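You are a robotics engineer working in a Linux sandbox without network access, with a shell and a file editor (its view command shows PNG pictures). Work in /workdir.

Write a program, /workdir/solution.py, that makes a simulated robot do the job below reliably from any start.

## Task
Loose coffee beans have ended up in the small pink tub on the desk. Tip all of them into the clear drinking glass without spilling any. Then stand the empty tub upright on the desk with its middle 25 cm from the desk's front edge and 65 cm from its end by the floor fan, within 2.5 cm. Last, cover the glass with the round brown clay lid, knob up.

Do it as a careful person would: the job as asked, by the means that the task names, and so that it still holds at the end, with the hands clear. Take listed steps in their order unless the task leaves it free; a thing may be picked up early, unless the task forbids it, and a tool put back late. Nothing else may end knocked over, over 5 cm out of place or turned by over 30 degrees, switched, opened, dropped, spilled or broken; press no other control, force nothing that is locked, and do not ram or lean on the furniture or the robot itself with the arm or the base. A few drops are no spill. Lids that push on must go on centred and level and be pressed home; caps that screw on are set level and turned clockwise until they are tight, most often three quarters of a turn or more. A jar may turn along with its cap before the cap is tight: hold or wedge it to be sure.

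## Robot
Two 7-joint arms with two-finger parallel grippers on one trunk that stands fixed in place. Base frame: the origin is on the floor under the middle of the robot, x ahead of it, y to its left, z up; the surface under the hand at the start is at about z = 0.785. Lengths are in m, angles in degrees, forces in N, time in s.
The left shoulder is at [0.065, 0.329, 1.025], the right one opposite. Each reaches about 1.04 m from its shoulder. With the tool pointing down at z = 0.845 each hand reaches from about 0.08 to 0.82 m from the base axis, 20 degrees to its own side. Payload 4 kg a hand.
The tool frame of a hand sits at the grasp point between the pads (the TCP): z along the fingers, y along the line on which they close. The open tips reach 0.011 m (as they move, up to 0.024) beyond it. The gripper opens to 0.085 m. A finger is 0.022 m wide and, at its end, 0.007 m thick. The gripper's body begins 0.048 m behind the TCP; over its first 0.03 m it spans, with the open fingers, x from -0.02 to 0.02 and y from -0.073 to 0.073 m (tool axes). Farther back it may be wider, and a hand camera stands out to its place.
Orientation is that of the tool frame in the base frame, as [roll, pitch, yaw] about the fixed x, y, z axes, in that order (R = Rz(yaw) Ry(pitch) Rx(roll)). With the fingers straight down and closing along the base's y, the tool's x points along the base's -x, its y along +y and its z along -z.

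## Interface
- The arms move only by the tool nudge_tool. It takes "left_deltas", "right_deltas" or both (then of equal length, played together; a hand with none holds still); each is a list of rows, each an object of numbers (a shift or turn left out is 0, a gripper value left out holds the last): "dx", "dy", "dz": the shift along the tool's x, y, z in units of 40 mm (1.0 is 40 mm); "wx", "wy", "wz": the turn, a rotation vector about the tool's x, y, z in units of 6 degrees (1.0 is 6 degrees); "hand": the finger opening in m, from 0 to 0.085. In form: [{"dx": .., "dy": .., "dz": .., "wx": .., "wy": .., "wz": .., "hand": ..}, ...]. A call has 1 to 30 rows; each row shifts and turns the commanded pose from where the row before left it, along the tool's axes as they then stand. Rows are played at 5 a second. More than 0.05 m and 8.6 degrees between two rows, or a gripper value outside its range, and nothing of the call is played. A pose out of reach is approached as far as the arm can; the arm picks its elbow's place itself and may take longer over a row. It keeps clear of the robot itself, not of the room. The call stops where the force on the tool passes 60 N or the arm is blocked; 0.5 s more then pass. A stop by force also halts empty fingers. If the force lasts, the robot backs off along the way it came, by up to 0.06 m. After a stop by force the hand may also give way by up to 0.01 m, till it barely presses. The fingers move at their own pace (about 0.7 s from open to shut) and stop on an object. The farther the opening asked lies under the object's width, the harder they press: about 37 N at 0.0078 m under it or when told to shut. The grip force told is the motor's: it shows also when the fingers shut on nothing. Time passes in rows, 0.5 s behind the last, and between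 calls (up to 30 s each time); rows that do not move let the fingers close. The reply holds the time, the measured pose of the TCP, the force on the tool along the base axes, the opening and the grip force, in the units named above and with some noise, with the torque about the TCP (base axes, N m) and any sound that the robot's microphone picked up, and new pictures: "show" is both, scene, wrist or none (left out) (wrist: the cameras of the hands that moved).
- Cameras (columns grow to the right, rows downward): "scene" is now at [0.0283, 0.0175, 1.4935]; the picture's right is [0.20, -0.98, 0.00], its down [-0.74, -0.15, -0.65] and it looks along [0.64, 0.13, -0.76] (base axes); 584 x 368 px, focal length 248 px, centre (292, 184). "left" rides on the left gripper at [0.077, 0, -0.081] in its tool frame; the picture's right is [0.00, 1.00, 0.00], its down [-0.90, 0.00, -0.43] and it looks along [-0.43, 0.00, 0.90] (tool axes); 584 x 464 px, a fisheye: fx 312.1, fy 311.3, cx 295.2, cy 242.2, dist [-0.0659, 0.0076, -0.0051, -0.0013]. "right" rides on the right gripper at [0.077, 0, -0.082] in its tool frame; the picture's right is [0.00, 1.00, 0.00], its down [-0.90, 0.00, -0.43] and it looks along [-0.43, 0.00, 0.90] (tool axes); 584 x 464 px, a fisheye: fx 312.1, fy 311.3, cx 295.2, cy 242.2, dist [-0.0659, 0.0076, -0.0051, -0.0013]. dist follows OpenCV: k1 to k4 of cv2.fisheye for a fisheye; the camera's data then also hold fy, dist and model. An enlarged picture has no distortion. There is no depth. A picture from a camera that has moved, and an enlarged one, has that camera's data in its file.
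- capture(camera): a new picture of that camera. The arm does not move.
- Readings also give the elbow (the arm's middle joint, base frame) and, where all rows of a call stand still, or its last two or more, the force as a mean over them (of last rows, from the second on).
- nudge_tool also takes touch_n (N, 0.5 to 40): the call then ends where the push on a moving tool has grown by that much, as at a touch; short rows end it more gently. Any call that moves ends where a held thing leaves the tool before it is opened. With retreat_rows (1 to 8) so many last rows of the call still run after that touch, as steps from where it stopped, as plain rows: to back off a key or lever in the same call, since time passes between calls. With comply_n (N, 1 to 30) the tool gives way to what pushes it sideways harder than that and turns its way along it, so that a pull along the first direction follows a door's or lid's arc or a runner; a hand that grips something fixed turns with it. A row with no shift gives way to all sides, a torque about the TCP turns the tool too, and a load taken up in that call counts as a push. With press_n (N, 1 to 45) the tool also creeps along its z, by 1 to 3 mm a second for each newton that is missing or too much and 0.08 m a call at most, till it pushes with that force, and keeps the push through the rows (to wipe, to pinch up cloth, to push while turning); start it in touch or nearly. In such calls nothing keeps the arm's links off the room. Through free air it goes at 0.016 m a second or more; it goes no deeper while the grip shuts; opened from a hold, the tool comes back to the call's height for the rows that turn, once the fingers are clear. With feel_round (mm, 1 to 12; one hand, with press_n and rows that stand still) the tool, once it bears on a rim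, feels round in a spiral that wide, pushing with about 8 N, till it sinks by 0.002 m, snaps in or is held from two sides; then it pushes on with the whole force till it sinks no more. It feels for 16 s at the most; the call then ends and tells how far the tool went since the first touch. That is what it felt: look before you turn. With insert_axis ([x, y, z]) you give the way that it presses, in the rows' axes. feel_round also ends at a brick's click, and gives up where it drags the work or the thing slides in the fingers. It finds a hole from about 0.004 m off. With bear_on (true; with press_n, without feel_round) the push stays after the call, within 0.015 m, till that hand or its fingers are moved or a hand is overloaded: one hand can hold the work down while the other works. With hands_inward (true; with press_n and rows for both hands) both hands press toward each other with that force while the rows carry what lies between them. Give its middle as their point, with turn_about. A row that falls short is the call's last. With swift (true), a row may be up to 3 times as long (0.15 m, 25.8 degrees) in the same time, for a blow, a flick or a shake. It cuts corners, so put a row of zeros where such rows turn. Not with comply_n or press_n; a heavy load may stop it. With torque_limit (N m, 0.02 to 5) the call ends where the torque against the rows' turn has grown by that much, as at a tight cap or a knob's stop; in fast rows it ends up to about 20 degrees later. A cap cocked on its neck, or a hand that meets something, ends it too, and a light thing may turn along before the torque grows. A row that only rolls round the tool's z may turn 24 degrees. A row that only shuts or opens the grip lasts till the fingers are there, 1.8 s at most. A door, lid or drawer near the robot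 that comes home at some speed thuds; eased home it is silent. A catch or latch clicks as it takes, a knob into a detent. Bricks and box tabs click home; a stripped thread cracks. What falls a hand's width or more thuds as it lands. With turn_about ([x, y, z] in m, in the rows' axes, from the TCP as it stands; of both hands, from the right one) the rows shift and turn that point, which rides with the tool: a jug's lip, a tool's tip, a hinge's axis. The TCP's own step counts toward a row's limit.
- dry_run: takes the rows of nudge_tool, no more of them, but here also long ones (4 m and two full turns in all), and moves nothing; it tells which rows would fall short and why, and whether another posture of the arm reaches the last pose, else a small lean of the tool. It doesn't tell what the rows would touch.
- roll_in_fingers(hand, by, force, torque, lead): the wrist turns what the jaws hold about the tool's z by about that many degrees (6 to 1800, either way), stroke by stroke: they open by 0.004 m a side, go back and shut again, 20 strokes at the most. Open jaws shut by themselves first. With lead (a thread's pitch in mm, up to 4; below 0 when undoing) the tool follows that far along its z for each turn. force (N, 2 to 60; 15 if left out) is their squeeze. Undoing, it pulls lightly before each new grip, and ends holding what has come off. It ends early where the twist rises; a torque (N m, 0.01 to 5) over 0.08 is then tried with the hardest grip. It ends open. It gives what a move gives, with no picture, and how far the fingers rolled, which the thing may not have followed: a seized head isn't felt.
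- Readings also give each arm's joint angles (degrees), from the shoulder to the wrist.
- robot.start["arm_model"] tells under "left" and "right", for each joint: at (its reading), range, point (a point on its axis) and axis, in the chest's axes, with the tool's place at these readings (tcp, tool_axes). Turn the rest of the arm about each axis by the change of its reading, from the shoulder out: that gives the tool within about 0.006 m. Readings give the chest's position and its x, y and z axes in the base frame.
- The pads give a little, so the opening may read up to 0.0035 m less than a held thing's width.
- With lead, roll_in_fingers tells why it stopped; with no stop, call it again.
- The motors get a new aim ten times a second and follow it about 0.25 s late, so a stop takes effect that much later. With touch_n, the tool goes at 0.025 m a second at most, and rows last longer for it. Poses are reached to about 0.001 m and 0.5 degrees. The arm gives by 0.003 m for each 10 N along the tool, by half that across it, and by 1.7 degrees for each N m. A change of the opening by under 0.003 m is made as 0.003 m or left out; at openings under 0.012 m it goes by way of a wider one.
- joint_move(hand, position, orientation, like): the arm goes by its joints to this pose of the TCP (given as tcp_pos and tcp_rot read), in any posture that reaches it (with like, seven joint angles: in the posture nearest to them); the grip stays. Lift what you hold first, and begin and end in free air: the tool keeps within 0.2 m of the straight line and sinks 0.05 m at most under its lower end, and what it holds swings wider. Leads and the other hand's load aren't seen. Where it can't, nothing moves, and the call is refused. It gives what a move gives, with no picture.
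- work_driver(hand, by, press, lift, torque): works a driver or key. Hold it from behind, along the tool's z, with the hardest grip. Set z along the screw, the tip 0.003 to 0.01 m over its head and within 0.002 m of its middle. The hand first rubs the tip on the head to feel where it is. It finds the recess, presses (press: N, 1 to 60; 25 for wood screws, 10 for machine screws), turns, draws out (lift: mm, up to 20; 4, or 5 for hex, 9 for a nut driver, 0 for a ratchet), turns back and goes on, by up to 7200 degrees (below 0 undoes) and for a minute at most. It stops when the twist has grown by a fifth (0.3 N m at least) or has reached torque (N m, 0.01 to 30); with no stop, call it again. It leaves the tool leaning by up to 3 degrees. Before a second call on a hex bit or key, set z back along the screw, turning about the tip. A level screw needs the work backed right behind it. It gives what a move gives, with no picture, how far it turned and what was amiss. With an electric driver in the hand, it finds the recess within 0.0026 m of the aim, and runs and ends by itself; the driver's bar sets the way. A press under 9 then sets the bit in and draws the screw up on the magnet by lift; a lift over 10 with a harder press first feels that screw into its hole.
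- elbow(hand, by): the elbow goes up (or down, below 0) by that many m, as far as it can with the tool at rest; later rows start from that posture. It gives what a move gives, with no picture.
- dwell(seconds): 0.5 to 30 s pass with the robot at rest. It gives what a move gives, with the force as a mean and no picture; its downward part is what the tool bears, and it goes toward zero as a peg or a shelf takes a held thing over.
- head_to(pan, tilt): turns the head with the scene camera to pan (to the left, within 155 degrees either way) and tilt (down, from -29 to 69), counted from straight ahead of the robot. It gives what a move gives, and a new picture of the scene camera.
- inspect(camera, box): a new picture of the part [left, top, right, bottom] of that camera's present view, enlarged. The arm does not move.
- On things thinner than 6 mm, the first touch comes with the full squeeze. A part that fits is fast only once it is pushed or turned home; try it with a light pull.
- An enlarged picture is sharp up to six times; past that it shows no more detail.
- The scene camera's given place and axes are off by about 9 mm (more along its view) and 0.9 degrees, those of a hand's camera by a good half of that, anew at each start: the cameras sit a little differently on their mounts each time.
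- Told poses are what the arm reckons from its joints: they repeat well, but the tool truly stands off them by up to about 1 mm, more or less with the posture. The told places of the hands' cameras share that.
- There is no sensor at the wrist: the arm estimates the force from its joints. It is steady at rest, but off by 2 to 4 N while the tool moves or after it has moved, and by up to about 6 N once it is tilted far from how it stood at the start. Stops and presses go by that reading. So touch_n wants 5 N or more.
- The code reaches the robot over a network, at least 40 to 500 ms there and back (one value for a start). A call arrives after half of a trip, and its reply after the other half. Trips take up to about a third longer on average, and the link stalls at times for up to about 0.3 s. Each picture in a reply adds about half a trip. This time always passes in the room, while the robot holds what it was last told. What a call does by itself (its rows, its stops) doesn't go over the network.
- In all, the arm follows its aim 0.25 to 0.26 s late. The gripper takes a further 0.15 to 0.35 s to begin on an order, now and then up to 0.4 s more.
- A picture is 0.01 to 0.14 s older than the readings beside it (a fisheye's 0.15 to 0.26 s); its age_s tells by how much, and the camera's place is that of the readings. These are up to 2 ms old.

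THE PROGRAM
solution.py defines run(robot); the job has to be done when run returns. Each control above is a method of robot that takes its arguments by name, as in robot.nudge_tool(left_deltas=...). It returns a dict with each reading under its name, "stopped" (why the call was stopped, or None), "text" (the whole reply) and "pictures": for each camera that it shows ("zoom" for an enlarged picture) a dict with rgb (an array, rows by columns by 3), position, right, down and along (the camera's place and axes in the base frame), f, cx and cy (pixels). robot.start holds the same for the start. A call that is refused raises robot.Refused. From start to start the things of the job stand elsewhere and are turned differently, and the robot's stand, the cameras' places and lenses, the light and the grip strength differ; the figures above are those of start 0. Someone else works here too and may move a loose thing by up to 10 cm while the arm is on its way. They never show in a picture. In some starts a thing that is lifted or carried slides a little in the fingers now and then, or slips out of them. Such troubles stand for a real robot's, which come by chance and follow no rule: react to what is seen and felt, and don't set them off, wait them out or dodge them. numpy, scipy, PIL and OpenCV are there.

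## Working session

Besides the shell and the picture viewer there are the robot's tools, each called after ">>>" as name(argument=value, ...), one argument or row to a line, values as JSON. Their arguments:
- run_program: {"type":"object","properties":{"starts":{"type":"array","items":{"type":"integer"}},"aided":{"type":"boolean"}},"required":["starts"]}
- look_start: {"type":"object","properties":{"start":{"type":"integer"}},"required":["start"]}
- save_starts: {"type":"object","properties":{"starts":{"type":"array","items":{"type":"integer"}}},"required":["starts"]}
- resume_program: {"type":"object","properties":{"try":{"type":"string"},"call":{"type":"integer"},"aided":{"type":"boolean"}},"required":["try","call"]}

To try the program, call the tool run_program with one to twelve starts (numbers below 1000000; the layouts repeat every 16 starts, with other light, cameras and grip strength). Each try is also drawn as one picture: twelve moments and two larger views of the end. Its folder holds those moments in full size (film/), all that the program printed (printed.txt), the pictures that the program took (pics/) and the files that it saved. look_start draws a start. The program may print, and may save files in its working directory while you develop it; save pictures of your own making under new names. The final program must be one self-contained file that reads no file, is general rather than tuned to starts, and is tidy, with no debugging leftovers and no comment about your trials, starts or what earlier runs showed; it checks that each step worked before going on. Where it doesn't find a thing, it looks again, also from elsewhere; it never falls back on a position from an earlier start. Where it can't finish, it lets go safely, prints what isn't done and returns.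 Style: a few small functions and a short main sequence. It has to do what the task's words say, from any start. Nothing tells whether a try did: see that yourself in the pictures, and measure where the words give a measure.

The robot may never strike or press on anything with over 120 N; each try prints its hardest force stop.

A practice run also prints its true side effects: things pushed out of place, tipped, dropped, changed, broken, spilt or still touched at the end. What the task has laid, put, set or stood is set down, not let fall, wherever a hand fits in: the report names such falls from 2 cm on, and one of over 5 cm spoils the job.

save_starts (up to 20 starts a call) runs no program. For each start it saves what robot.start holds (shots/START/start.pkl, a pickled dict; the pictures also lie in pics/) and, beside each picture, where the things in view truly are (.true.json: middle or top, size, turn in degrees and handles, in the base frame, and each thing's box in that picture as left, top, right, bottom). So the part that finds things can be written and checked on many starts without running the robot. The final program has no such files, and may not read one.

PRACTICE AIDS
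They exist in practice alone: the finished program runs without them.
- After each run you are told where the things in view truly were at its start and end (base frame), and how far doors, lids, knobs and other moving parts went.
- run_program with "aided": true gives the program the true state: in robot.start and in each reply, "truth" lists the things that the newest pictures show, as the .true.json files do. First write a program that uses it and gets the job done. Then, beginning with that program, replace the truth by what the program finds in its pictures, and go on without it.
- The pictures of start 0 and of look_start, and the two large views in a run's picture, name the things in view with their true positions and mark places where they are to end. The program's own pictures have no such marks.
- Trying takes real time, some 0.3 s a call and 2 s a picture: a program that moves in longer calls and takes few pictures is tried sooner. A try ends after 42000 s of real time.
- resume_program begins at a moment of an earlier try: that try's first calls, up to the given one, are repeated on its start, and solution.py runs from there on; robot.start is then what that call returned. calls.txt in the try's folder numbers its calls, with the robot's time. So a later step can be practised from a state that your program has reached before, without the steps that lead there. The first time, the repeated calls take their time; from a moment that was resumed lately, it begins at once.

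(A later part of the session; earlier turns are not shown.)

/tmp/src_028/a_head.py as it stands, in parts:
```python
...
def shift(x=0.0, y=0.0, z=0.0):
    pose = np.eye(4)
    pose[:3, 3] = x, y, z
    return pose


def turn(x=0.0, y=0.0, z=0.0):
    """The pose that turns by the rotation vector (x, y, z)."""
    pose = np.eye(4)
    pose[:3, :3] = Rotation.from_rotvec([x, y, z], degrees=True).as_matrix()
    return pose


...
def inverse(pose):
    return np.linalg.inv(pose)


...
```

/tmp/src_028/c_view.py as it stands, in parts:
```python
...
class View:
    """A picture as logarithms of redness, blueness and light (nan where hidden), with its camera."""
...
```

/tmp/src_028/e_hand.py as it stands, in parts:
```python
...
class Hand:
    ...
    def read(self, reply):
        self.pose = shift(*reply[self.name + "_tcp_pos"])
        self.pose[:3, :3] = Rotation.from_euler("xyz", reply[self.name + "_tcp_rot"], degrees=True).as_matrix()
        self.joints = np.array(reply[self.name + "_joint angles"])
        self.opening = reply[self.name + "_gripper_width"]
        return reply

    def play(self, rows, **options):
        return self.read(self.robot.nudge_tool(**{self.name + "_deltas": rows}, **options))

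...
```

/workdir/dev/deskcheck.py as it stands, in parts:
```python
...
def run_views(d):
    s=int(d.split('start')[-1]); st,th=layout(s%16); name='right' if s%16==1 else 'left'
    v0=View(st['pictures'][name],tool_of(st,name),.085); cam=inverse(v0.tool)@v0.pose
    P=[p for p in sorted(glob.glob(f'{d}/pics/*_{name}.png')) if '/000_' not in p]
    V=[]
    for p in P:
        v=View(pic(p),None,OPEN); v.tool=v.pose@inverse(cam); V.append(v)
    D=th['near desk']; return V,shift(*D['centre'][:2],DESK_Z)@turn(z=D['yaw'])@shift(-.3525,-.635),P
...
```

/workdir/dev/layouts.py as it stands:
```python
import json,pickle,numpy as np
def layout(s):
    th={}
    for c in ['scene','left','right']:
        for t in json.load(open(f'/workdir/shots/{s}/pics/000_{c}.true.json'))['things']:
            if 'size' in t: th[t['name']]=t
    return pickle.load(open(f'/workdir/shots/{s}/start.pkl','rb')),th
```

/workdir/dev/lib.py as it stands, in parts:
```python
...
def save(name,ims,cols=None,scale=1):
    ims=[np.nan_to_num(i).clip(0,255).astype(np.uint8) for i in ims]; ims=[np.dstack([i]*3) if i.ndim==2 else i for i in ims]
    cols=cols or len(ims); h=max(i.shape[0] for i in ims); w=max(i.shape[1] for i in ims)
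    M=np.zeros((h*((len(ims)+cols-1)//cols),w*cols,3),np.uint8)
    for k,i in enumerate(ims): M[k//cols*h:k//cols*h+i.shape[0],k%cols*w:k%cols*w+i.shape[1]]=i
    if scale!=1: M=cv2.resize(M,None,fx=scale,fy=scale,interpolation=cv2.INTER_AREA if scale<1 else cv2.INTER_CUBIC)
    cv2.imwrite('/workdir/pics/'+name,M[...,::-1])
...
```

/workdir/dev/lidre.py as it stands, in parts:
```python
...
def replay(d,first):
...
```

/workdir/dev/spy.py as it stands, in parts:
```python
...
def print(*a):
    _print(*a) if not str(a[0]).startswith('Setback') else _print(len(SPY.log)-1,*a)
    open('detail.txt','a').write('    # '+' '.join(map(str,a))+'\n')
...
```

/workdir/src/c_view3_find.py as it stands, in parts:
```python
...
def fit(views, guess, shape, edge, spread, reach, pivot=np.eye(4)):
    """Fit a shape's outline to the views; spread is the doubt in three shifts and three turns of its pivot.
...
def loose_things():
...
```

View /workdir/pics/verify_029.png

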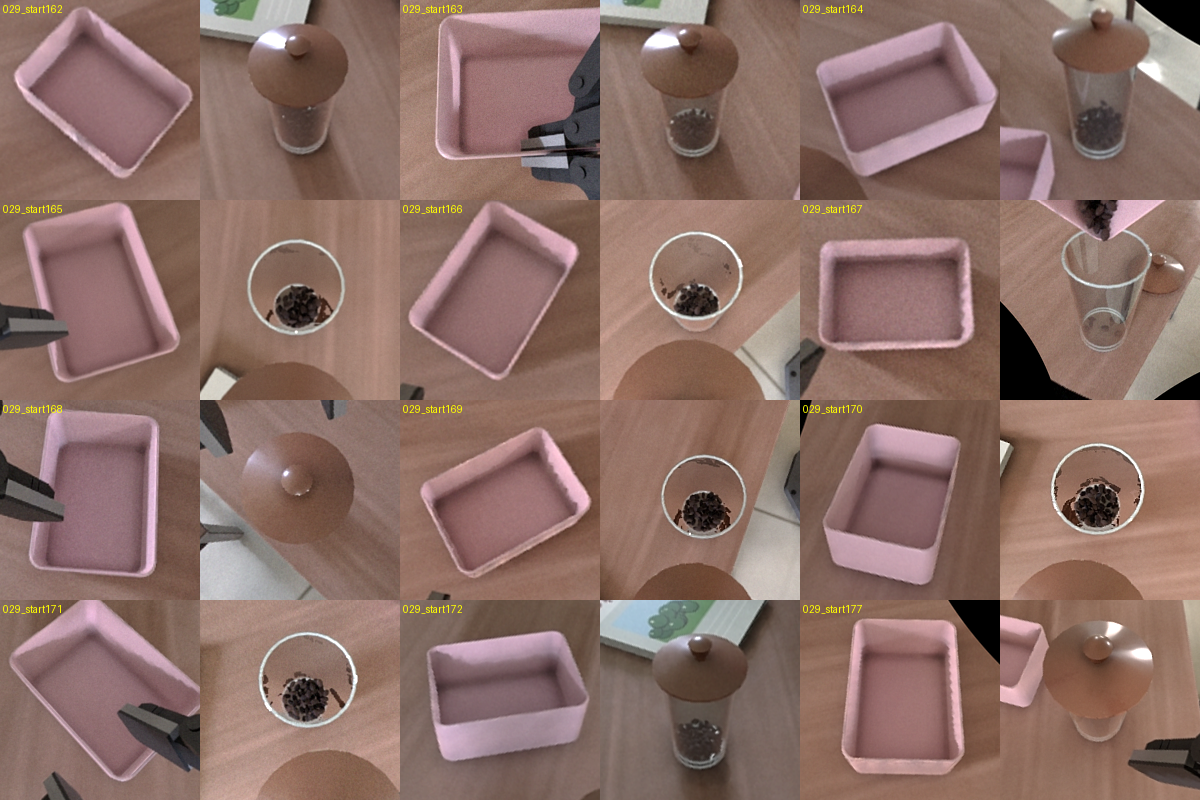

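```bash
cd /workdir && cat > /tmp/m.py <<'E'
import sys,glob
from PIL import Image, ImageDraw
d,lo,hi,out=sys.argv[1],int(sys.argv[2]),int(sys.argv[3]),sys.argv[4]
ps=[p for p in sorted(glob.glob(f'runs/{d}/pics/*.png')) if lo<=int(p.split('/')[-1][:3])<=hi and 'scene' not in p]
W,H=292,232; n=5
im=Image.new('RGB',(W*n,H*((len(ps)+n-1)//n)))
for i,p in enumerate(ps):
    t=Image.open(p).convert('RGB').resize((W,H)); ImageDraw.Draw(t).text((3,3),p.split('/')[-1],fill=(255,255,0)); im.paste(t,(W*(i%n),H*(i//n)))
im.save(out)
E
python3 /tmp/m.py 029_start162 20 200 pics/m162.png; python3 /tmp/m.py 029_start163 20 200 pics/m163.png; python3 /tmp/m.py 029_start167 20 200 pics/m167.png
```

```text
(no output)
```

View /workdir/pics/m162.png

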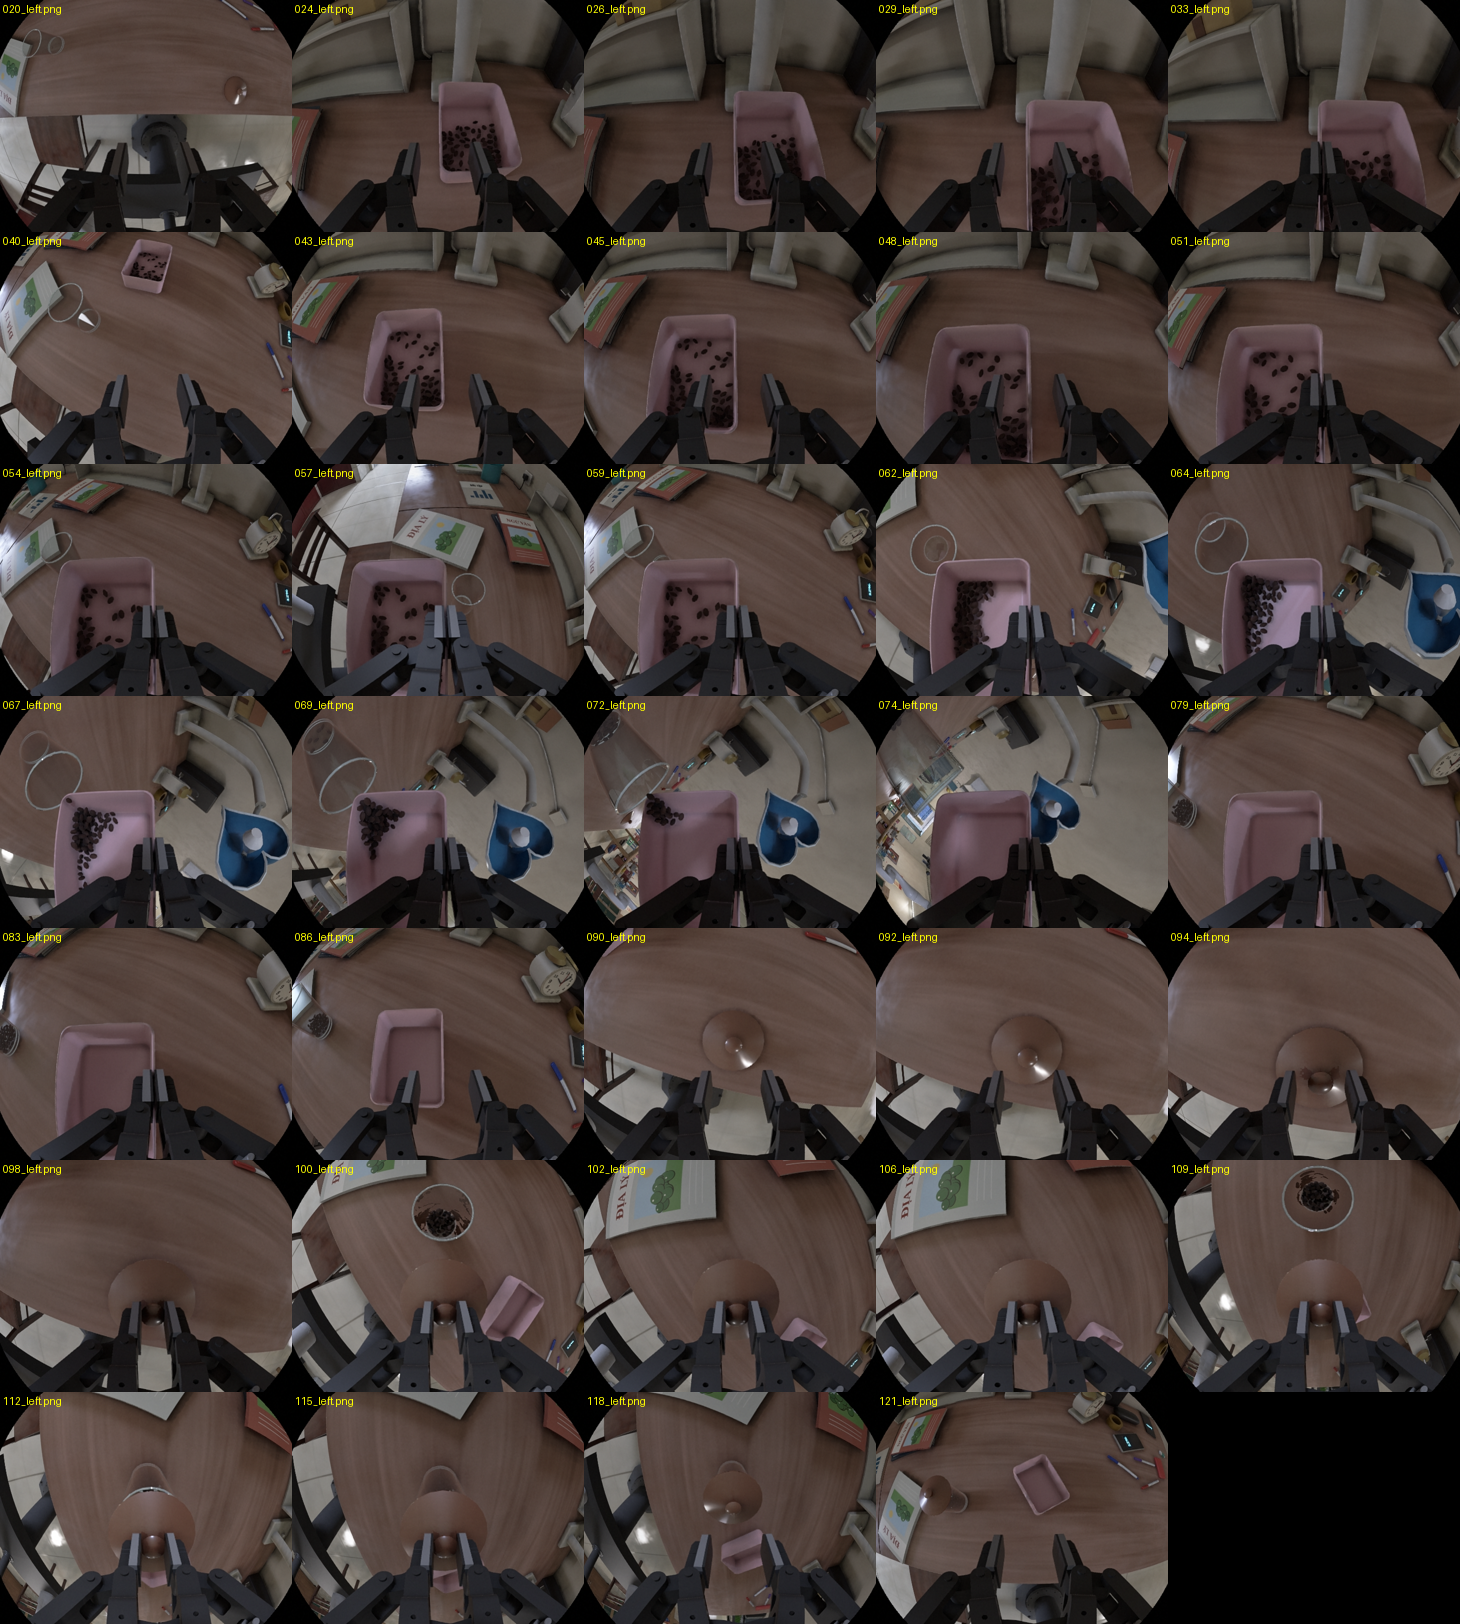

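View /workdir/pics/m163.png

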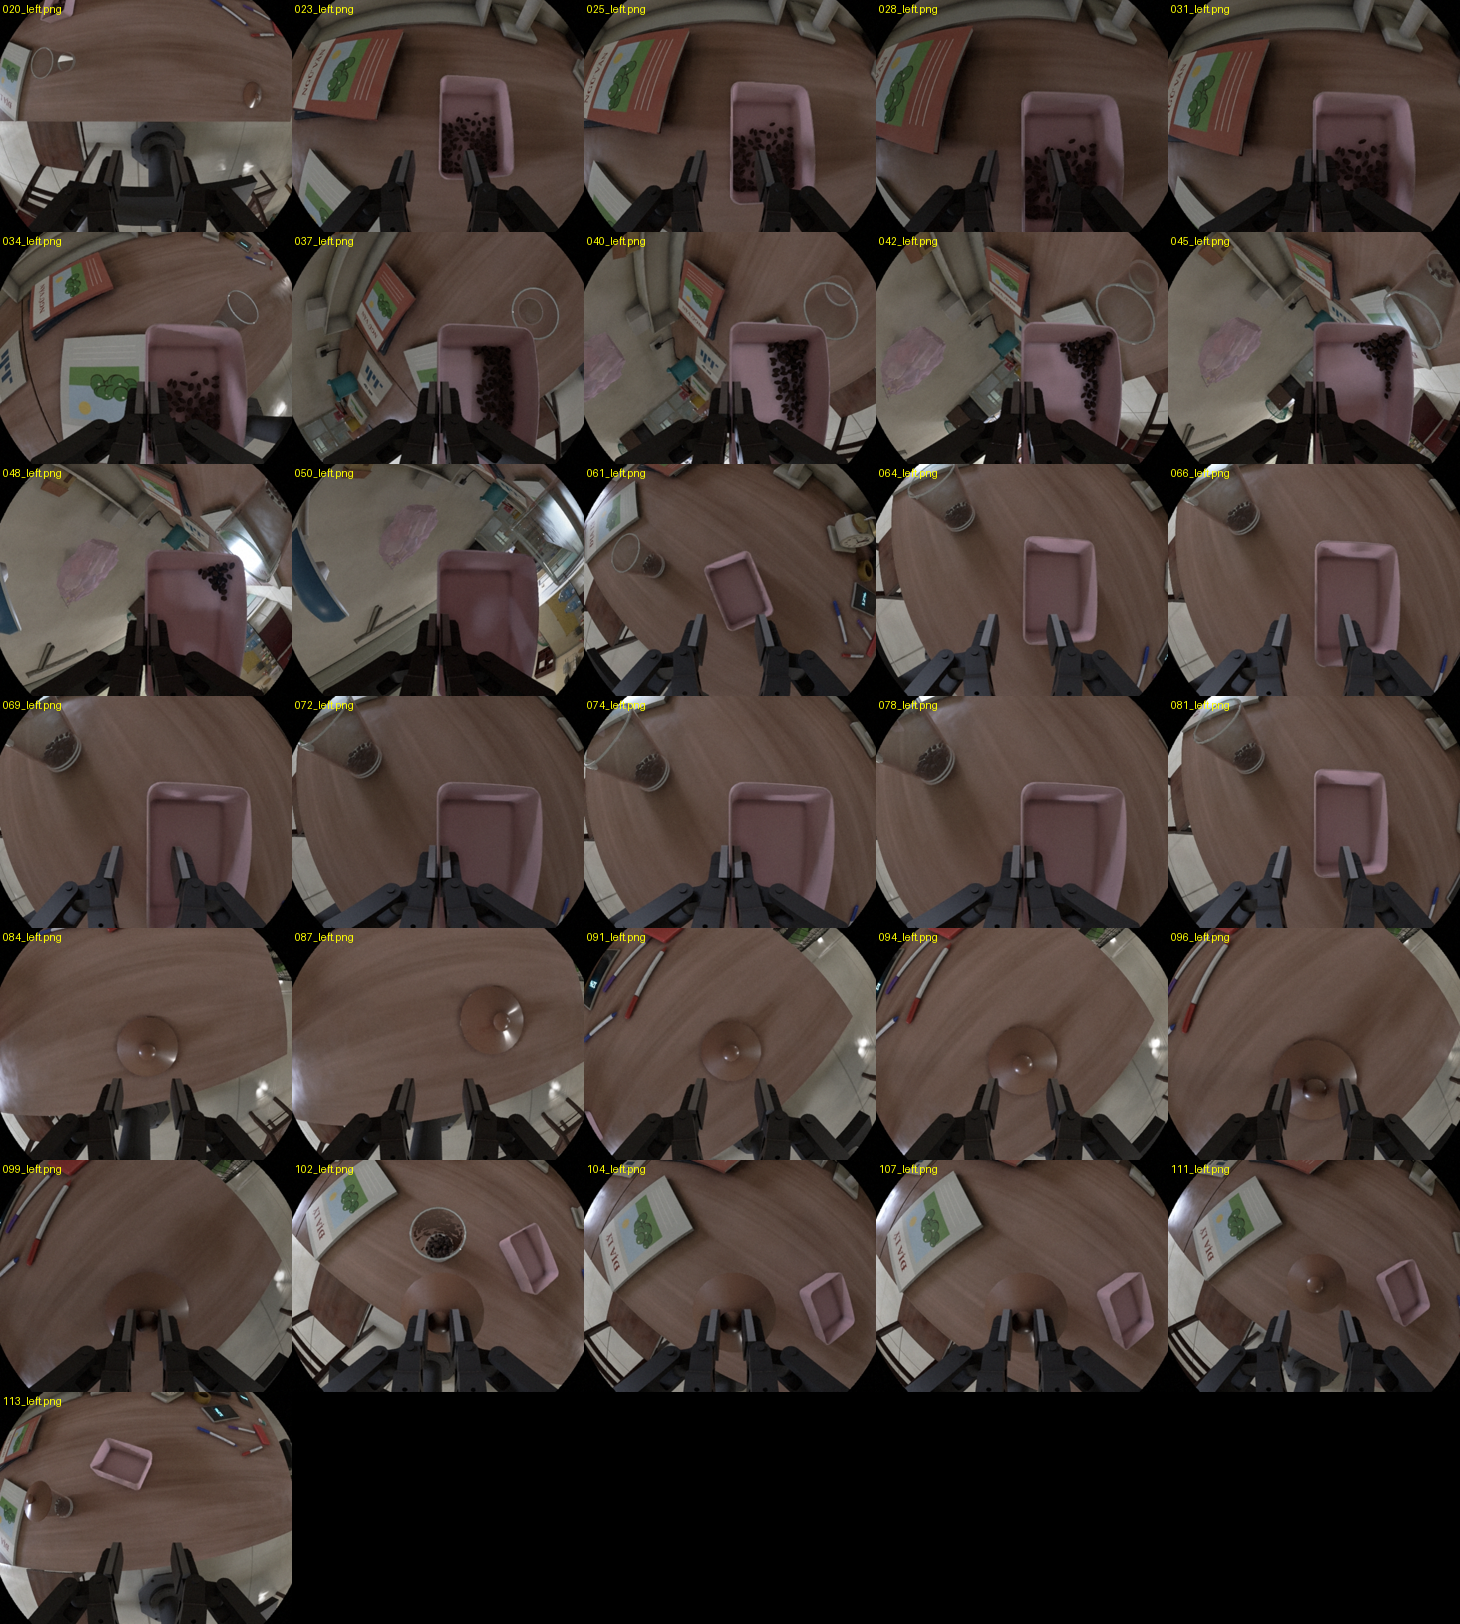

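View /workdir/pics/m167.png

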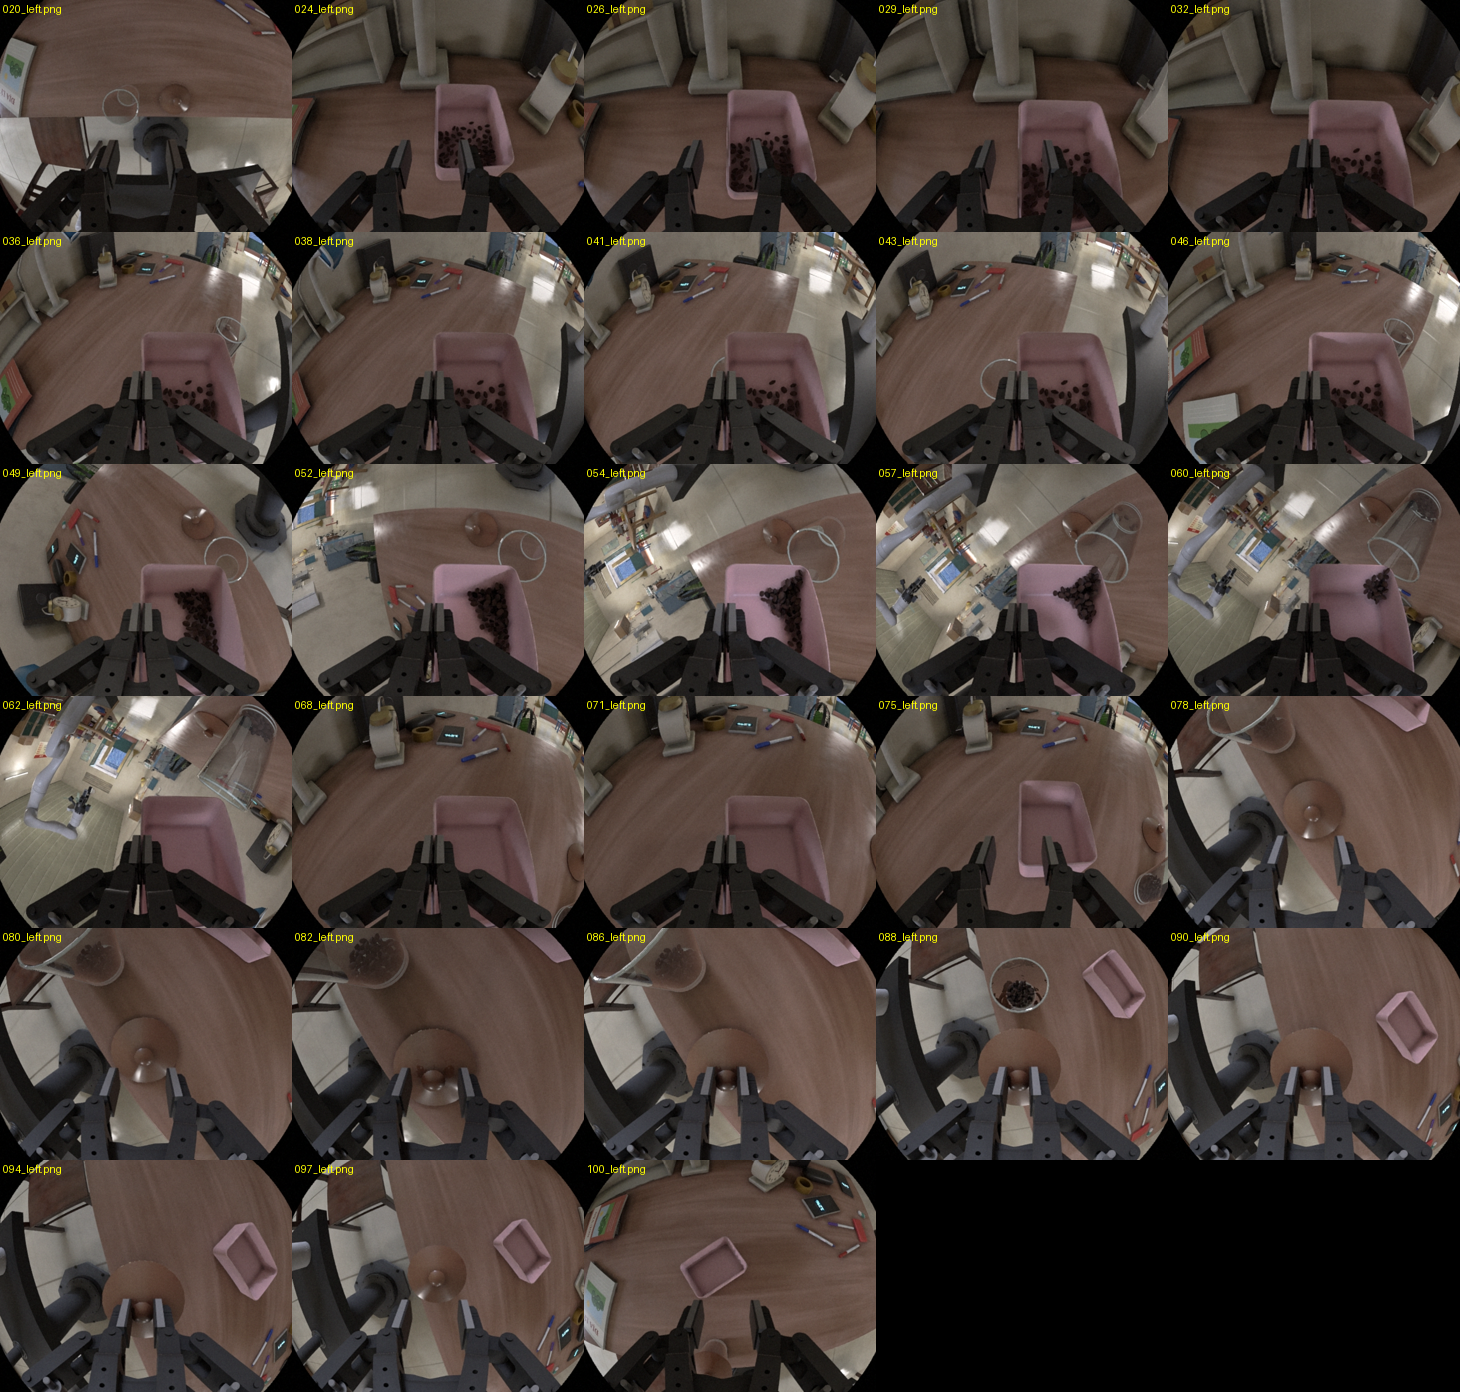

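```bash
cd /workdir && cat dev/lidre.py | head -50; echo ------; cat dev/probe117.py | head -40; python3 - <<'E'
import json,glob,numpy as np
for n in ('098','100','102','106','109','112','115','118'):
    j=json.load(open(f'runs/029_start162/pics/{n}_left.json'))
    R=np.c_[j['right'],j['down'],j['along']]
    Rc=np.c_[[0,1,0],[-.90,0,-.43],[-.43,0,.90]]
    T=R@np.linalg.inv(Rc); tcp=np.array(j['position'])-T@[.077,0,-.081]
    print(n,tcp.round(4),T[:,2].round(3))
E
```

```text
exec(open('/workdir/dev/deskcheck.py').read().split("if __name__")[0])
import types
def replay(d,first):
    V,true,P=run_views(d); raw=V[:6]; mount=calibrate(raw,true)
    bare = ground(true, np.arange(0.02, 0.3, 0.01), np.arange(0.1, 0.9, 0.01))
    wood = np.nanmedian([view.corrected(mount).at(bare)[:2] for view in raw], (0, 2, 3))
    st,th=layout(int(d.split('start')[-1])%16); TT=truths(th); tub,glass,lid=loose_things(); glass.pose=TT['glass']
    held=inverse(V[first-1].tool)@shift(*TT['lid'][:3,3])@turn(z=yaw_of(true)); held0=held; ims=[]
    for v,p in zip(V[first:],P[first:]):
        v.opening=.0196; w=v.corrected(mount,wood); w.rgb=pic(p)['rgb']
        j=Job.__new__(Job); j.load,j.held,j.view=lid,held,w; j.hand=types.SimpleNamespace(pose=w.tool,opening=.0196)
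        try: j.follow_load()
        except Setback: print(p[-13:],'lost'); break
        held=j.held; Q=w.tool@held
        u=copy.deepcopy(w); u.colour[u.cover(place(Q,lid.body*1.05))]=np.nan
        g,score=glass.find(u,true)
        print(p[-13:],'knob-goal mm',((Q[:3,3]-place(TT['glass'],[0,0,GLASS_HEIGHT+KNOB_Z]))*1000).round(),'tilt',round(np.degrees(np.arccos(min(Q[2,2],1))),1),'own yaw',round(yaw_of(inverse(held0)@held),1),'in pads',(held[:3,3]*1000).round(1),'glass',None if g is None else ((g[:2,3]-TT['glass'][:2,3])*1000).round(),round(score,2))
        ims.append(cv2.resize(overlay(w,[place(Q,lid_shape(0)[0])]+([] if g is None else [place(g,glass_shape(0)[0])]),scale=2),(260,240)))
    return ims
if __name__=='__main__':
    I=[]
    for d in sys.argv[1:]:
        print(d); I+=replay(d,23)[1:7]
    save('lidre.png',I,6)
------

def run(robot):
    import pickle
    s = robot.start
    print({k: v for k, v in s.items() if k not in ("pictures", "text", "arm_model", "truth")})
    print("arm_model" in s, s.get("text"))
    pickle.dump(s, open("start.pkl", "wb"))
    T = shift(*s["left_tcp_pos"]); T[:3, :3] = Rotation.from_euler("xyz", s["left_tcp_rot"], degrees=True).as_matrix()
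    d = T[:3, :3].T @ [0, 0, -0.006] / 0.04
    rows = [dict(dx=d[0], dy=d[1], dz=d[2])] * 3
    print("DRY", robot.dry_run(left_deltas=rows)["text"])
    for _ in range(2):
        print("GO", robot.nudge_tool(left_deltas=rows[:2])["text"])
098 [ 0.5198 -0.151   0.8585] [ 0.202  0.053 -0.98 ]
100 [0.6107 0.2674 0.9784] [ 0.11   0.187 -0.979]
102 [0.6558 0.3459 0.9729] [ 0.122  0.188 -0.977]
106 [0.6564 0.3458 0.9498] [ 0.122  0.18  -0.979]
109 [0.6591 0.2686 0.984 ] [-0.003 -0.114 -0.996]
112 [0.6575 0.3594 0.9783] [ 0.021 -0.124 -0.995]
115 [0.6578 0.36   0.9587] [ 0.015 -0.131 -0.994]
118 [0.6568 0.3686 1.0283] [ 0.015 -0.131 -0.994]
```

```bash
cd /workdir && ls runs/029_start162/pics/*left.png | nl -v0 | sed -n 28,42p; python3 - <<'E'
import sys
src=open('/workdir/dev/lidre.py').read().split("if __name__")[0].replace("held=inverse(V[first-1].tool)@shift(*TT['lid'][:3,3])","held=inverse(V[first-1].tool)@shift(*TT['lid'][:3,3])")
exec(src)
V,true,P=run_views('runs/029_start162') if False else run_views('029_start162')
i=[k for k,p in enumerate(P) if '098_' in p][0]
I=replay('029_start162',i)
save('lidre.png',I,4)
E
```

```text
    27	runs/029_start162/pics/086_left.png
    28	runs/029_start162/pics/090_left.png
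    29	runs/029_start162/pics/092_left.png
    30	runs/029_start162/pics/094_left.png
    31	runs/029_start162/pics/098_left.png
    32	runs/029_start162/pics/100_left.png
    33	runs/029_start162/pics/102_left.png
    34	runs/029_start162/pics/106_left.png
    35	runs/029_start162/pics/109_left.png
    36	runs/029_start162/pics/112_left.png
    37	runs/029_start162/pics/115_left.png
    38	runs/029_start162/pics/118_left.png
    39	runs/029_start162/pics/121_left.pngTraceback (most recent call last):
  File "<stdin>", line 3, in <module>
  File "<string>", line 1
    exec(open('/workdir/dev/deskcheck.py').read().split("
                                                        ^
SyntaxError: unterminated string literal (detected at line 1)
```

```bash
cd /workdir && python3 - <<'E'
__name__='x'
exec(open('/workdir/dev/lidre.py').read())
V,true,P=run_views('029_start162')
i=[k for k,p in enumerate(P) if '098_' in p][0]
I=replay('029_start162',i)
save('lidre.png',I,4)
E
grep -n "def save" -A6 dev/lib.py dev/deskcheck.py | head
```

```text
dev/lib.py:13:def save(name,ims,cols=None,scale=1):
dev/lib.py-14-    ims=[np.nan_to_num(i).clip(0,255).astype(np.uint8) for i in ims]; ims=[np.dstack([i]*3) if i.ndim==2 else i for i in ims]
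dev/lib.py-15-    cols=cols or len(ims); h=max(i.shape[0] for i in ims); w=max(i.shape[1] for i in ims)
dev/lib.py-16-    M=np.zeros((h*((len(ims)+cols-1)//cols),w*cols,3),np.uint8)
dev/lib.py-17-    for k,i in enumerate(ims): M[k//cols*h:k//cols*h+i.shape[0],k%cols*w:k%cols*w+i.shape[1]]=i
dev/lib.py-18-    if scale!=1: M=cv2.resize(M,None,fx=scale,fy=scale,interpolation=cv2.INTER_AREA if scale<1 else cv2.INTER_CUBIC)
dev/lib.py-19-    cv2.imwrite('/workdir/pics/'+name,M[...,::-1])Traceback (most recent call last):
  File "<stdin>", line 4, in <module>
IndexError: list index out of range
```

```bash
cd /workdir && grep -n "def run_views" -A14 dev/deskcheck.py
```

```text
6:def run_views(d):
7-    s=int(d.split('start')[-1]); st,th=layout(s%16); name='right' if s%16==1 else 'left'
8-    v0=View(st['pictures'][name],tool_of(st,name),.085); cam=inverse(v0.tool)@v0.pose
9-    P=[p for p in sorted(glob.glob(f'{d}/pics/*_{name}.png')) if '/000_' not in p]
10-    V=[]
11-    for p in P:
12-        v=View(pic(p),None,OPEN); v.tool=v.pose@inverse(cam); V.append(v)
13-    D=th['near desk']; return V,shift(*D['centre'][:2],DESK_Z)@turn(z=D['yaw'])@shift(-.3525,-.635),P
14-if __name__=='__main__':
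15-  for d in sys.argv[1:]:
16-    V,true,P=run_views(d); raw=V[:6]
17-    mount=calibrate(raw,true)
18-    bare = ground(true, np.arange(0.02, 0.3, 0.01), np.arange(0.1, 0.9, 0.01))
19-    wood = np.nanmedian([view.corrected(mount).at(bare)[:2] for view in raw], (0, 2, 3))
20-    views=[v.corrected(mount,wood) for v in raw]
```

```bash
cd /workdir && python3 - <<'E'
__name__='x'
exec(open('/workdir/dev/lidre.py').read())
V,true,P=run_views('runs/029_start162')
i=[k for k,p in enumerate(P) if '098_' in p][0]
I=replay('runs/029_start162',i)
save('lidre.png',I,4)
E
```

```text
/098_left.png knob-goal mm [-136. -499.  -89.] tilt 0.5 own yaw -0.0 in pads [ 0.5  0.  16.3] glass None 0.0
/100_left.png knob-goal mm [-47. -79.  31.] tilt 0.2 own yaw -0.0 in pads [ 0.8  0.  16.5] glass [-1. -0.] 1.0
/102_left.png knob-goal mm [-2. -0. 25.] tilt 0.5 own yaw 0.1 in pads [ 0.7 -0.1 16.3] glass None 0.0
/106_left.png knob-goal mm [-5. -6. -9.] tilt 21.2 own yaw -1.0 in pads [-7.9 -0.8 26.3] glass None 0.0
/109_left.png knob-goal mm [ -2. -92.  29.] tilt 2.0 own yaw -0.9 in pads [-7.2 -0.9 24.2] glass [-2. -1.] 1.0
/112_left.png knob-goal mm [-3. -1. 23.] tilt 3.5 own yaw -0.8 in pads [-7.2 -0.8 24.2] glass None 0.0
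/115_left.png knob-goal mm [-3.  0.  4.] tilt 3.2 own yaw -0.8 in pads [-6.4 -0.9 24.1] glass None 0.0
/118_left.png knob-goal mm [ 3. -3. 68.] tilt 10.1 own yaw -2.9 in pads [-17.3   5.2  30.8] glass None 0.0
/121_left.png lost
```

View /workdir/pics/lidre.png

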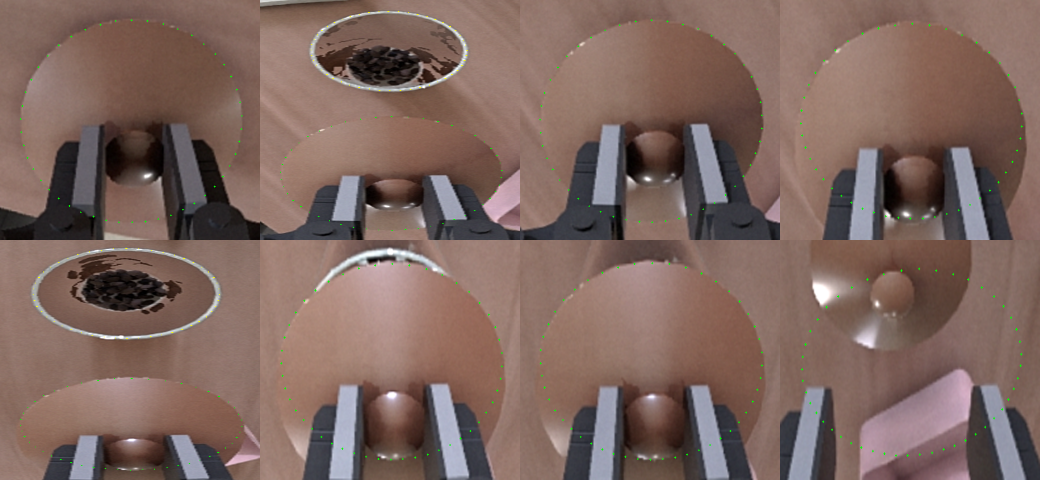

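```bash
cd /workdir && cat dev/load4.py; echo -----; cat dev/load3.py | head -60; echo ----; cat dev/lidset.py; ls -la /tmp/*.pkl
```

```text
exec(open('/workdir/dev/load3.py').read().split("if sys.argv[1]")[0])
import types
def real(v,thing,held):
    j=Job.__new__(Job); j.load,j.held,j.view=thing,held,v; j.hand=types.SimpleNamespace(pose=v.tool,opening=v.opening)
    try: j.follow_load(); return j.held,1.0
    except Setback: return held,0.0
def lidupset(rs,v,held):
    k=shift(*held[:3,3])
    return shift(z=-rs.uniform(0,.008)*(rs.random()<.5))@k@turn(*rs.normal(0,6,3))@inverse(k)@held
def evu(f,label,up):
    E=[]; rs=np.random.default_rng(1)
    for s in S:
        held=s['held']
        for call,dct,t in s['looks']:
            v=View.__new__(View); v.__dict__.update(dct); v.colour=v.colour.astype(np.float32)
            if v.opening<.001: break
            held,_=real(v,T[s['name']],held)
            if not t: continue
            h,best=f(v,T[s['name']],up(rs,v,held)); P=v.tool@h
            E.append((np.linalg.norm(place(P,[0,0,MID[s['name']]])-t['centre'])*1000,abs(np.degrees(np.arccos(min(P[2,2],1)))-t.get('tilt',0)),best))
    e=np.array(E); print(label,len(e),'mm',np.percentile(e[:,0],[50,90,99,100]).round(1),'deg',np.percentile(e[:,1],[50,90,99,100]).round(1),'lost',(e[:,2]<.6).sum(),flush=True)
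only(sys.argv[1]); up=upset if sys.argv[1]=='tub' else lidupset
ev(real,'new',5 if sys.argv[1]=='tub' else 3.5); evu(OLD,'old upset',up); evu(real,'new upset',up)
if sys.argv[1]=='tub': run117(real)
-----
exec(open('/workdir/dev/load2.py').read().split("if __name__=='__main__':\n    only")[0])
S0=[s for s in S0 if not s['d'].startswith('016')]
def upset(rs,v,held):
    down=v.tool[:3,:3].T@[0,0,-1]; down[1]=0
    return shift(*-rs.uniform(0,.022)*down)@shift(z=.01)@turn(y=rs.normal(0,7))@shift(z=-.01)@held
if sys.argv[1]=='tub':
    only('tub')
    P=[.005,.001,.005,0,4,0]
    for label,f in (('old',OLD),('planar+y',planar(P,ST,.78)),('planar+y .9',planar(P,ST,.9)),('narrow+planar+y',planar(P,ST,.78,narrow=P)),('narrow+planar+y .9',planar(P,ST,.9,narrow=P))):
        ev(f,label,99); ev(f,label+' upset',7 if label!='old' and '.9' in label else 99,upset)
else:
    only('lid')
    print([ (s['d'],c,t['tilt']) for s in S for c,_,t in s['looks'] if t and t.get('tilt',0)>1])
    ev(OLD,'old',3)
    for P in ([.005,.001,.005,0,4,0],[.003,0,.003,4,4,4],[.003,.001,.003,4,4,4],[.003,0,0,4,4,4]):
        ev(planar(P,ST,.78,narrow=P),str(P),3)
----
exec(open('/workdir/dev/deskcheck.py').read().split("if __name__")[0])
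out=[]
for l in open(sys.argv[1]):
    d,*v=l.split(); end=np.array([float(v[4]),float(v[5])]); V,true,P=run_views('runs/'+d); o=6*('146' in d); raw=V[o:o+6]; mount=calibrate(raw,true)
    bare = ground(true, np.arange(0.02, 0.3, 0.01), np.arange(0.1, 0.9, 0.01))
    wood = np.nanmedian([view.corrected(mount).at(bare)[:2] for view in raw], (0, 2, 3))
    z=np.array([v.tool[2,3] for v in V]); grip=max(i for i in range(len(V)) if z[i]<.835)
    last=max(i for i in range(grip,len(V)-2) if abs(z[i]-z[grip]-.12)<.009)
    tilt=min((12,22,32),key=lambda t:abs(t-np.degrees(np.arccos(-V[grip].tool[2,2])))); L=[]
    for v in V[grip+1:last+1]:
        v.opening=.0196; w=v.corrected(mount,wood); w.colour=w.colour.astype(np.float16); L.append(w.__dict__)
    out.append((d,inverse(knob_grip(0,tilt)),L,end))
pickle.dump(out,open(sys.argv[2],'wb')); print([(d[-3:],len(L)) for d,_,L,_ in out])
-rw-r--r-- 1 agent agent    192172 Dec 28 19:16 /tmp/findeval.pkl
-rw-r--r-- 1 agent agent 117103879 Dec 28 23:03 /tmp/lida.pkl
-rw-r--r-- 1 agent agent 141499624 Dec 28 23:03 /tmp/lidb.pkl
-rw-r--r-- 1 agent agent 927164733 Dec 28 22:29 /tmp/loads.pkl
-rw-r--r-- 1 agent agent      2408 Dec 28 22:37 /tmp/state117.pkl
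```

```bash
cd /workdir && ls /tmp/t0*.txt; free -g | head -2; cat dev/load2.py | head -50; python3 dev/lidset.py /tmp/t029.txt /tmp/lidc.pkl
```

```text
/tmp/t021.txt
/tmp/t027.txt
/tmp/t028.txt
/tmp/t029.txt
               total        used        free      shared  buff/cache   available
Mem:               3           0           3           0           0           3
exec(open('/workdir/dev/seq117.py').read().split("if __name__=='__main__':\n    V,")[0])
def planar(spread,starts,enough=.9,reach=.01,narrow=None):
    def f(v,thing,held):
        tool=v.tool; pads=tool@shift(z=.01); inside=inverse(pads)@tool@held; best=0; out=held
        trials=([((0,0),narrow,.004)] if narrow else [])+[(s,spread,reach) for s in starts]
        for (drop,sag),sp,re in trials:
            guess=pads@shift(z=drop)@turn(y=sag)@inside
            pose,fits,_=fit([v],guess,thing.shape,thing.edge,sp,re,inverse(guess)@pads)
            if fits>best: best,out=fits,inverse(tool)@pose
            if fits>enough: break
        return out,best
    return f
def only(name):
    global S
    S=[s for s in S0 if s['name']==name]
S0=S
def run117(f):
    V,held0=seq117(); held=held0
    for n,v in V[1:12]:
        held,best=f(v,T['tub'],held); P=v.tool@held
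        if n in('032','053','059','063'): print(n,round(best,2),describe(held,held0),'mid',place(P,[0,0,-.0275]).round(3),'tilt',round(np.degrees(np.arccos(min(P[2,2],1)))))
def ev(f,label,show=4.5,upset=None):
    E=[]; rs=np.random.default_rng(0); t0=time.time()
    for s in S:
        held=s['held']
        for call,dct,t in s['looks']:
            v=View.__new__(View); v.__dict__.update(dct); v.colour=v.colour.astype(np.float32)
            if v.opening<.001: break
            if upset: held=upset(rs,v,held)
            held,best=f(v,T[s['name']],held); P=v.tool@held
            if not t: continue
            e=(place(P,[0,0,MID[s['name']]])-t['centre'])*1000; tl=np.degrees(np.arccos(min(P[2,2],1)))-t.get('tilt',0)
            E.append((np.linalg.norm(e),abs(tl),best))
            if np.linalg.norm(e)>show or abs(tl)>show or best<.75: print('   ',s['d'],call,s['name'],e.round(),round(tl,1),t.get('tilt'),round(best,2))
    e=np.array(E); print(label,len(e),'mm',np.percentile(e[:,0],[50,90,99,100]).round(1),'deg',np.percentile(e[:,1],[50,90,99,100]).round(1),'fit',np.percentile(e[:,2],[0,5,50]).round(2),f'{time.time()-t0:.0f}s',flush=True)
OLD=variant([(0,[.001,.001,.0005,.3,.6,.3],.004,.78)]+[(s,W,.01,.78) for s in SAGS])
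ST=[(0,s) for s in SAGS]
if __name__=='__main__':
    only('tub')
    ev(OLD,'old')
    for label,f in (('planar',planar([.005,0,.005,0,4,0],ST)),('planar+y',planar([.005,.001,.005,0,4,0],ST))):
        ev(f,label); run117(f)
[('162', 4), ('163', 4), ('164', 4), ('165', 4), ('166', 4), ('167', 4), ('168', 4), ('169', 4), ('170', 4), ('171', 4), ('172', 4), ('177', 4)]
```

```bash
cd /workdir && cat > dev/lid6.py <<'E'
exec(open('/workdir/dev/deskcheck.py').read().split("if __name__")[0])
U=sum((pickle.load(open(f'/tmp/lid{k}.pkl','rb')) for k in 'abc'),[])
lid=loose_things()[2]
def views(L):
    for dct in L:
        v=View.__new__(View); v.__dict__.update(dct); v.colour=v.colour.astype(np.float32); yield v
if __name__=='__main__':
  pads=shift(z=.01)
  for d,held,L,end in U:
    for k,v in enumerate(views(L)):
        pivot=inverse(held)@pads; row=[]
        trials=[(0,0,lid.play[0],.004)]+[(sl,sag,lid.play[-1],.01) for sag in (0,10,-10,22,-22,35,-35) for sl in (0,.012)]
        for n,(slide,sag,spread,reach) in enumerate(trials):
            guess=v.tool@pads@shift(z=slide)@turn(y=sag)@inverse(pivot)
            pose,fits,ins=fit([v],guess,lid.shape,lid.edge,spread,reach,pivot)
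            row.append((fits,ins,np.degrees(np.arccos(min(pose[2,2],1))),(inverse(v.tool)@pose)[:3,3]*1000))
            if n==0 and fits>.85: break
        if len(row)>1:
            print(d,k,' | '.join(f'{f:.2f}/{i:.2f} {t:.0f}° ({p[0]:.0f},{p[2]:.0f})' for n,(f,i,t,p) in enumerate(row) if n==0 or f>=row[0][0]-.03))
E
python3 dev/lid6.py
```

```text
028_start145 3 0.85/0.54 1° (-1,17) | 0.88/0.54 1° (-1,15) | 0.85/0.54 0° (-1,16) | 0.88/0.54 0° (-1,16) | 0.88/0.54 0° (-1,16) | 0.88/0.54 0° (-1,16)
029_start162 3 0.83/0.60 2° (-0,17) | 0.82/0.58 1° (1,15) | 0.87/0.62 21° (-8,26) | 0.83/0.60 9° (-3,18) | 0.81/0.65 24° (-9,31) | 0.82/0.58 1° (2,15) | 0.82/0.58 3° (2,15) | 0.83/0.60 3° (-0,16) | 0.81/0.65 25° (-9,31) | 0.82/0.58 1° (1,15) | 0.82/0.58 6° (4,14) | 0.86/0.60 19° (-7,23)
```

```bash
cd /workdir && cat > dev/lid7.py <<'E'
__name__='x'
exec(open('/workdir/dev/lid6.py').read())
pads=shift(z=.01); R=[]
rs=np.random.default_rng(0)
for d,held,L,end in U:
    for k,v in enumerate(views(L)):
        pivot=inverse(held)@pads; row=[]
        trials=[(0,0,lid.play[0],.004)]+[(sl,sag,lid.play[-1],.01) for sag in (0,10,-10,22,-22,35,-35) for sl in (0,.012)]
        for n,(slide,sag,spread,reach) in enumerate(trials):
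            guess=v.tool@pads@shift(z=slide)@turn(y=sag)@inverse(pivot)
            pose,fits,ins=fit([v],guess,lid.shape,lid.edge,spread,reach,pivot)
            row.append((fits,ins,np.degrees(np.arccos(min(pose[2,2],1))),np.linalg.norm((inverse(v.tool)@pose-held)[:3,3])*1000,slide,sag))
        R.append(row)
R=np.array(R); np.save('/tmp/lidtrials.npy',R)
print('first trial fit',np.percentile(R[:,0,0],[0,2,5,25,50]).round(2))
for n in range(1,15):
    wrong=R[:,n,2]>7; lead=(R[:,n,0]-R[:,0,0])[wrong]
    print(R[0,n,4:], 'ends wrong',wrong.sum(),'lead over first',np.percentile(lead,[50,90,100]).round(2) if wrong.any() else '', 'fit max',R[wrong,n,0].max().round(2) if wrong.any() else '','knob off',np.median(R[wrong,n,3]).round(1) if wrong.any() else '')
E
time python3 dev/lid7.py
```

```text
first trial fit [0.83 0.89 0.93 0.96 1.  ]
[0. 0.] ends wrong 9 lead over first [0.   0.01 0.04] fit max 1.0 knob off 2.0
[0.012 0.   ] ends wrong 146 lead over first [-0.07 -0.03  0.04] fit max 1.0 knob off 11.1
[ 0. 10.] ends wrong 165 lead over first [-0.07  0.    0.07] fit max 1.0 knob off 9.7
[ 0.012 10.   ] ends wrong 203 lead over first [-0.1  -0.06  0.01] fit max 0.97 knob off 13.0
[  0. -10.] ends wrong 24 lead over first [-0.02  0.02  0.04] fit max 1.0 knob off 6.8
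[  0.012 -10.   ] ends wrong 8 lead over first [0.   0.03 0.04] fit max 1.0 knob off 2.7
[ 0. 22.] ends wrong 194 lead over first [-0.1  -0.03  0.04] fit max 0.97 knob off 11.8
[ 0.012 22.   ] ends wrong 201 lead over first [-0.15 -0.06 -0.02] fit max 0.97 knob off 16.6
[  0. -22.] ends wrong 83 lead over first [-0.07  0.    0.07] fit max 1.0 knob off 9.7
[  0.012 -22.   ] ends wrong 44 lead over first [-0.    0.03  0.07] fit max 1.0 knob off 9.0
[ 0. 35.] ends wrong 207 lead over first [-0.16 -0.06  0.03] fit max 0.97 knob off 16.5
[ 0.012 35.   ] ends wrong 207 lead over first [-0.47 -0.22 -0.02] fit max 0.93 knob off 16.4
[  0. -35.] ends wrong 198 lead over first [-0.7  -0.3   0.07] fit max 1.0 knob off 5.4
[  0.012 -35.   ] ends wrong 179 lead over first [-0.61 -0.08  0.  ] fit max 1.0 knob off 10.4
real	1m1.270s
user	1m0.425s
sys	0m0.216s
```

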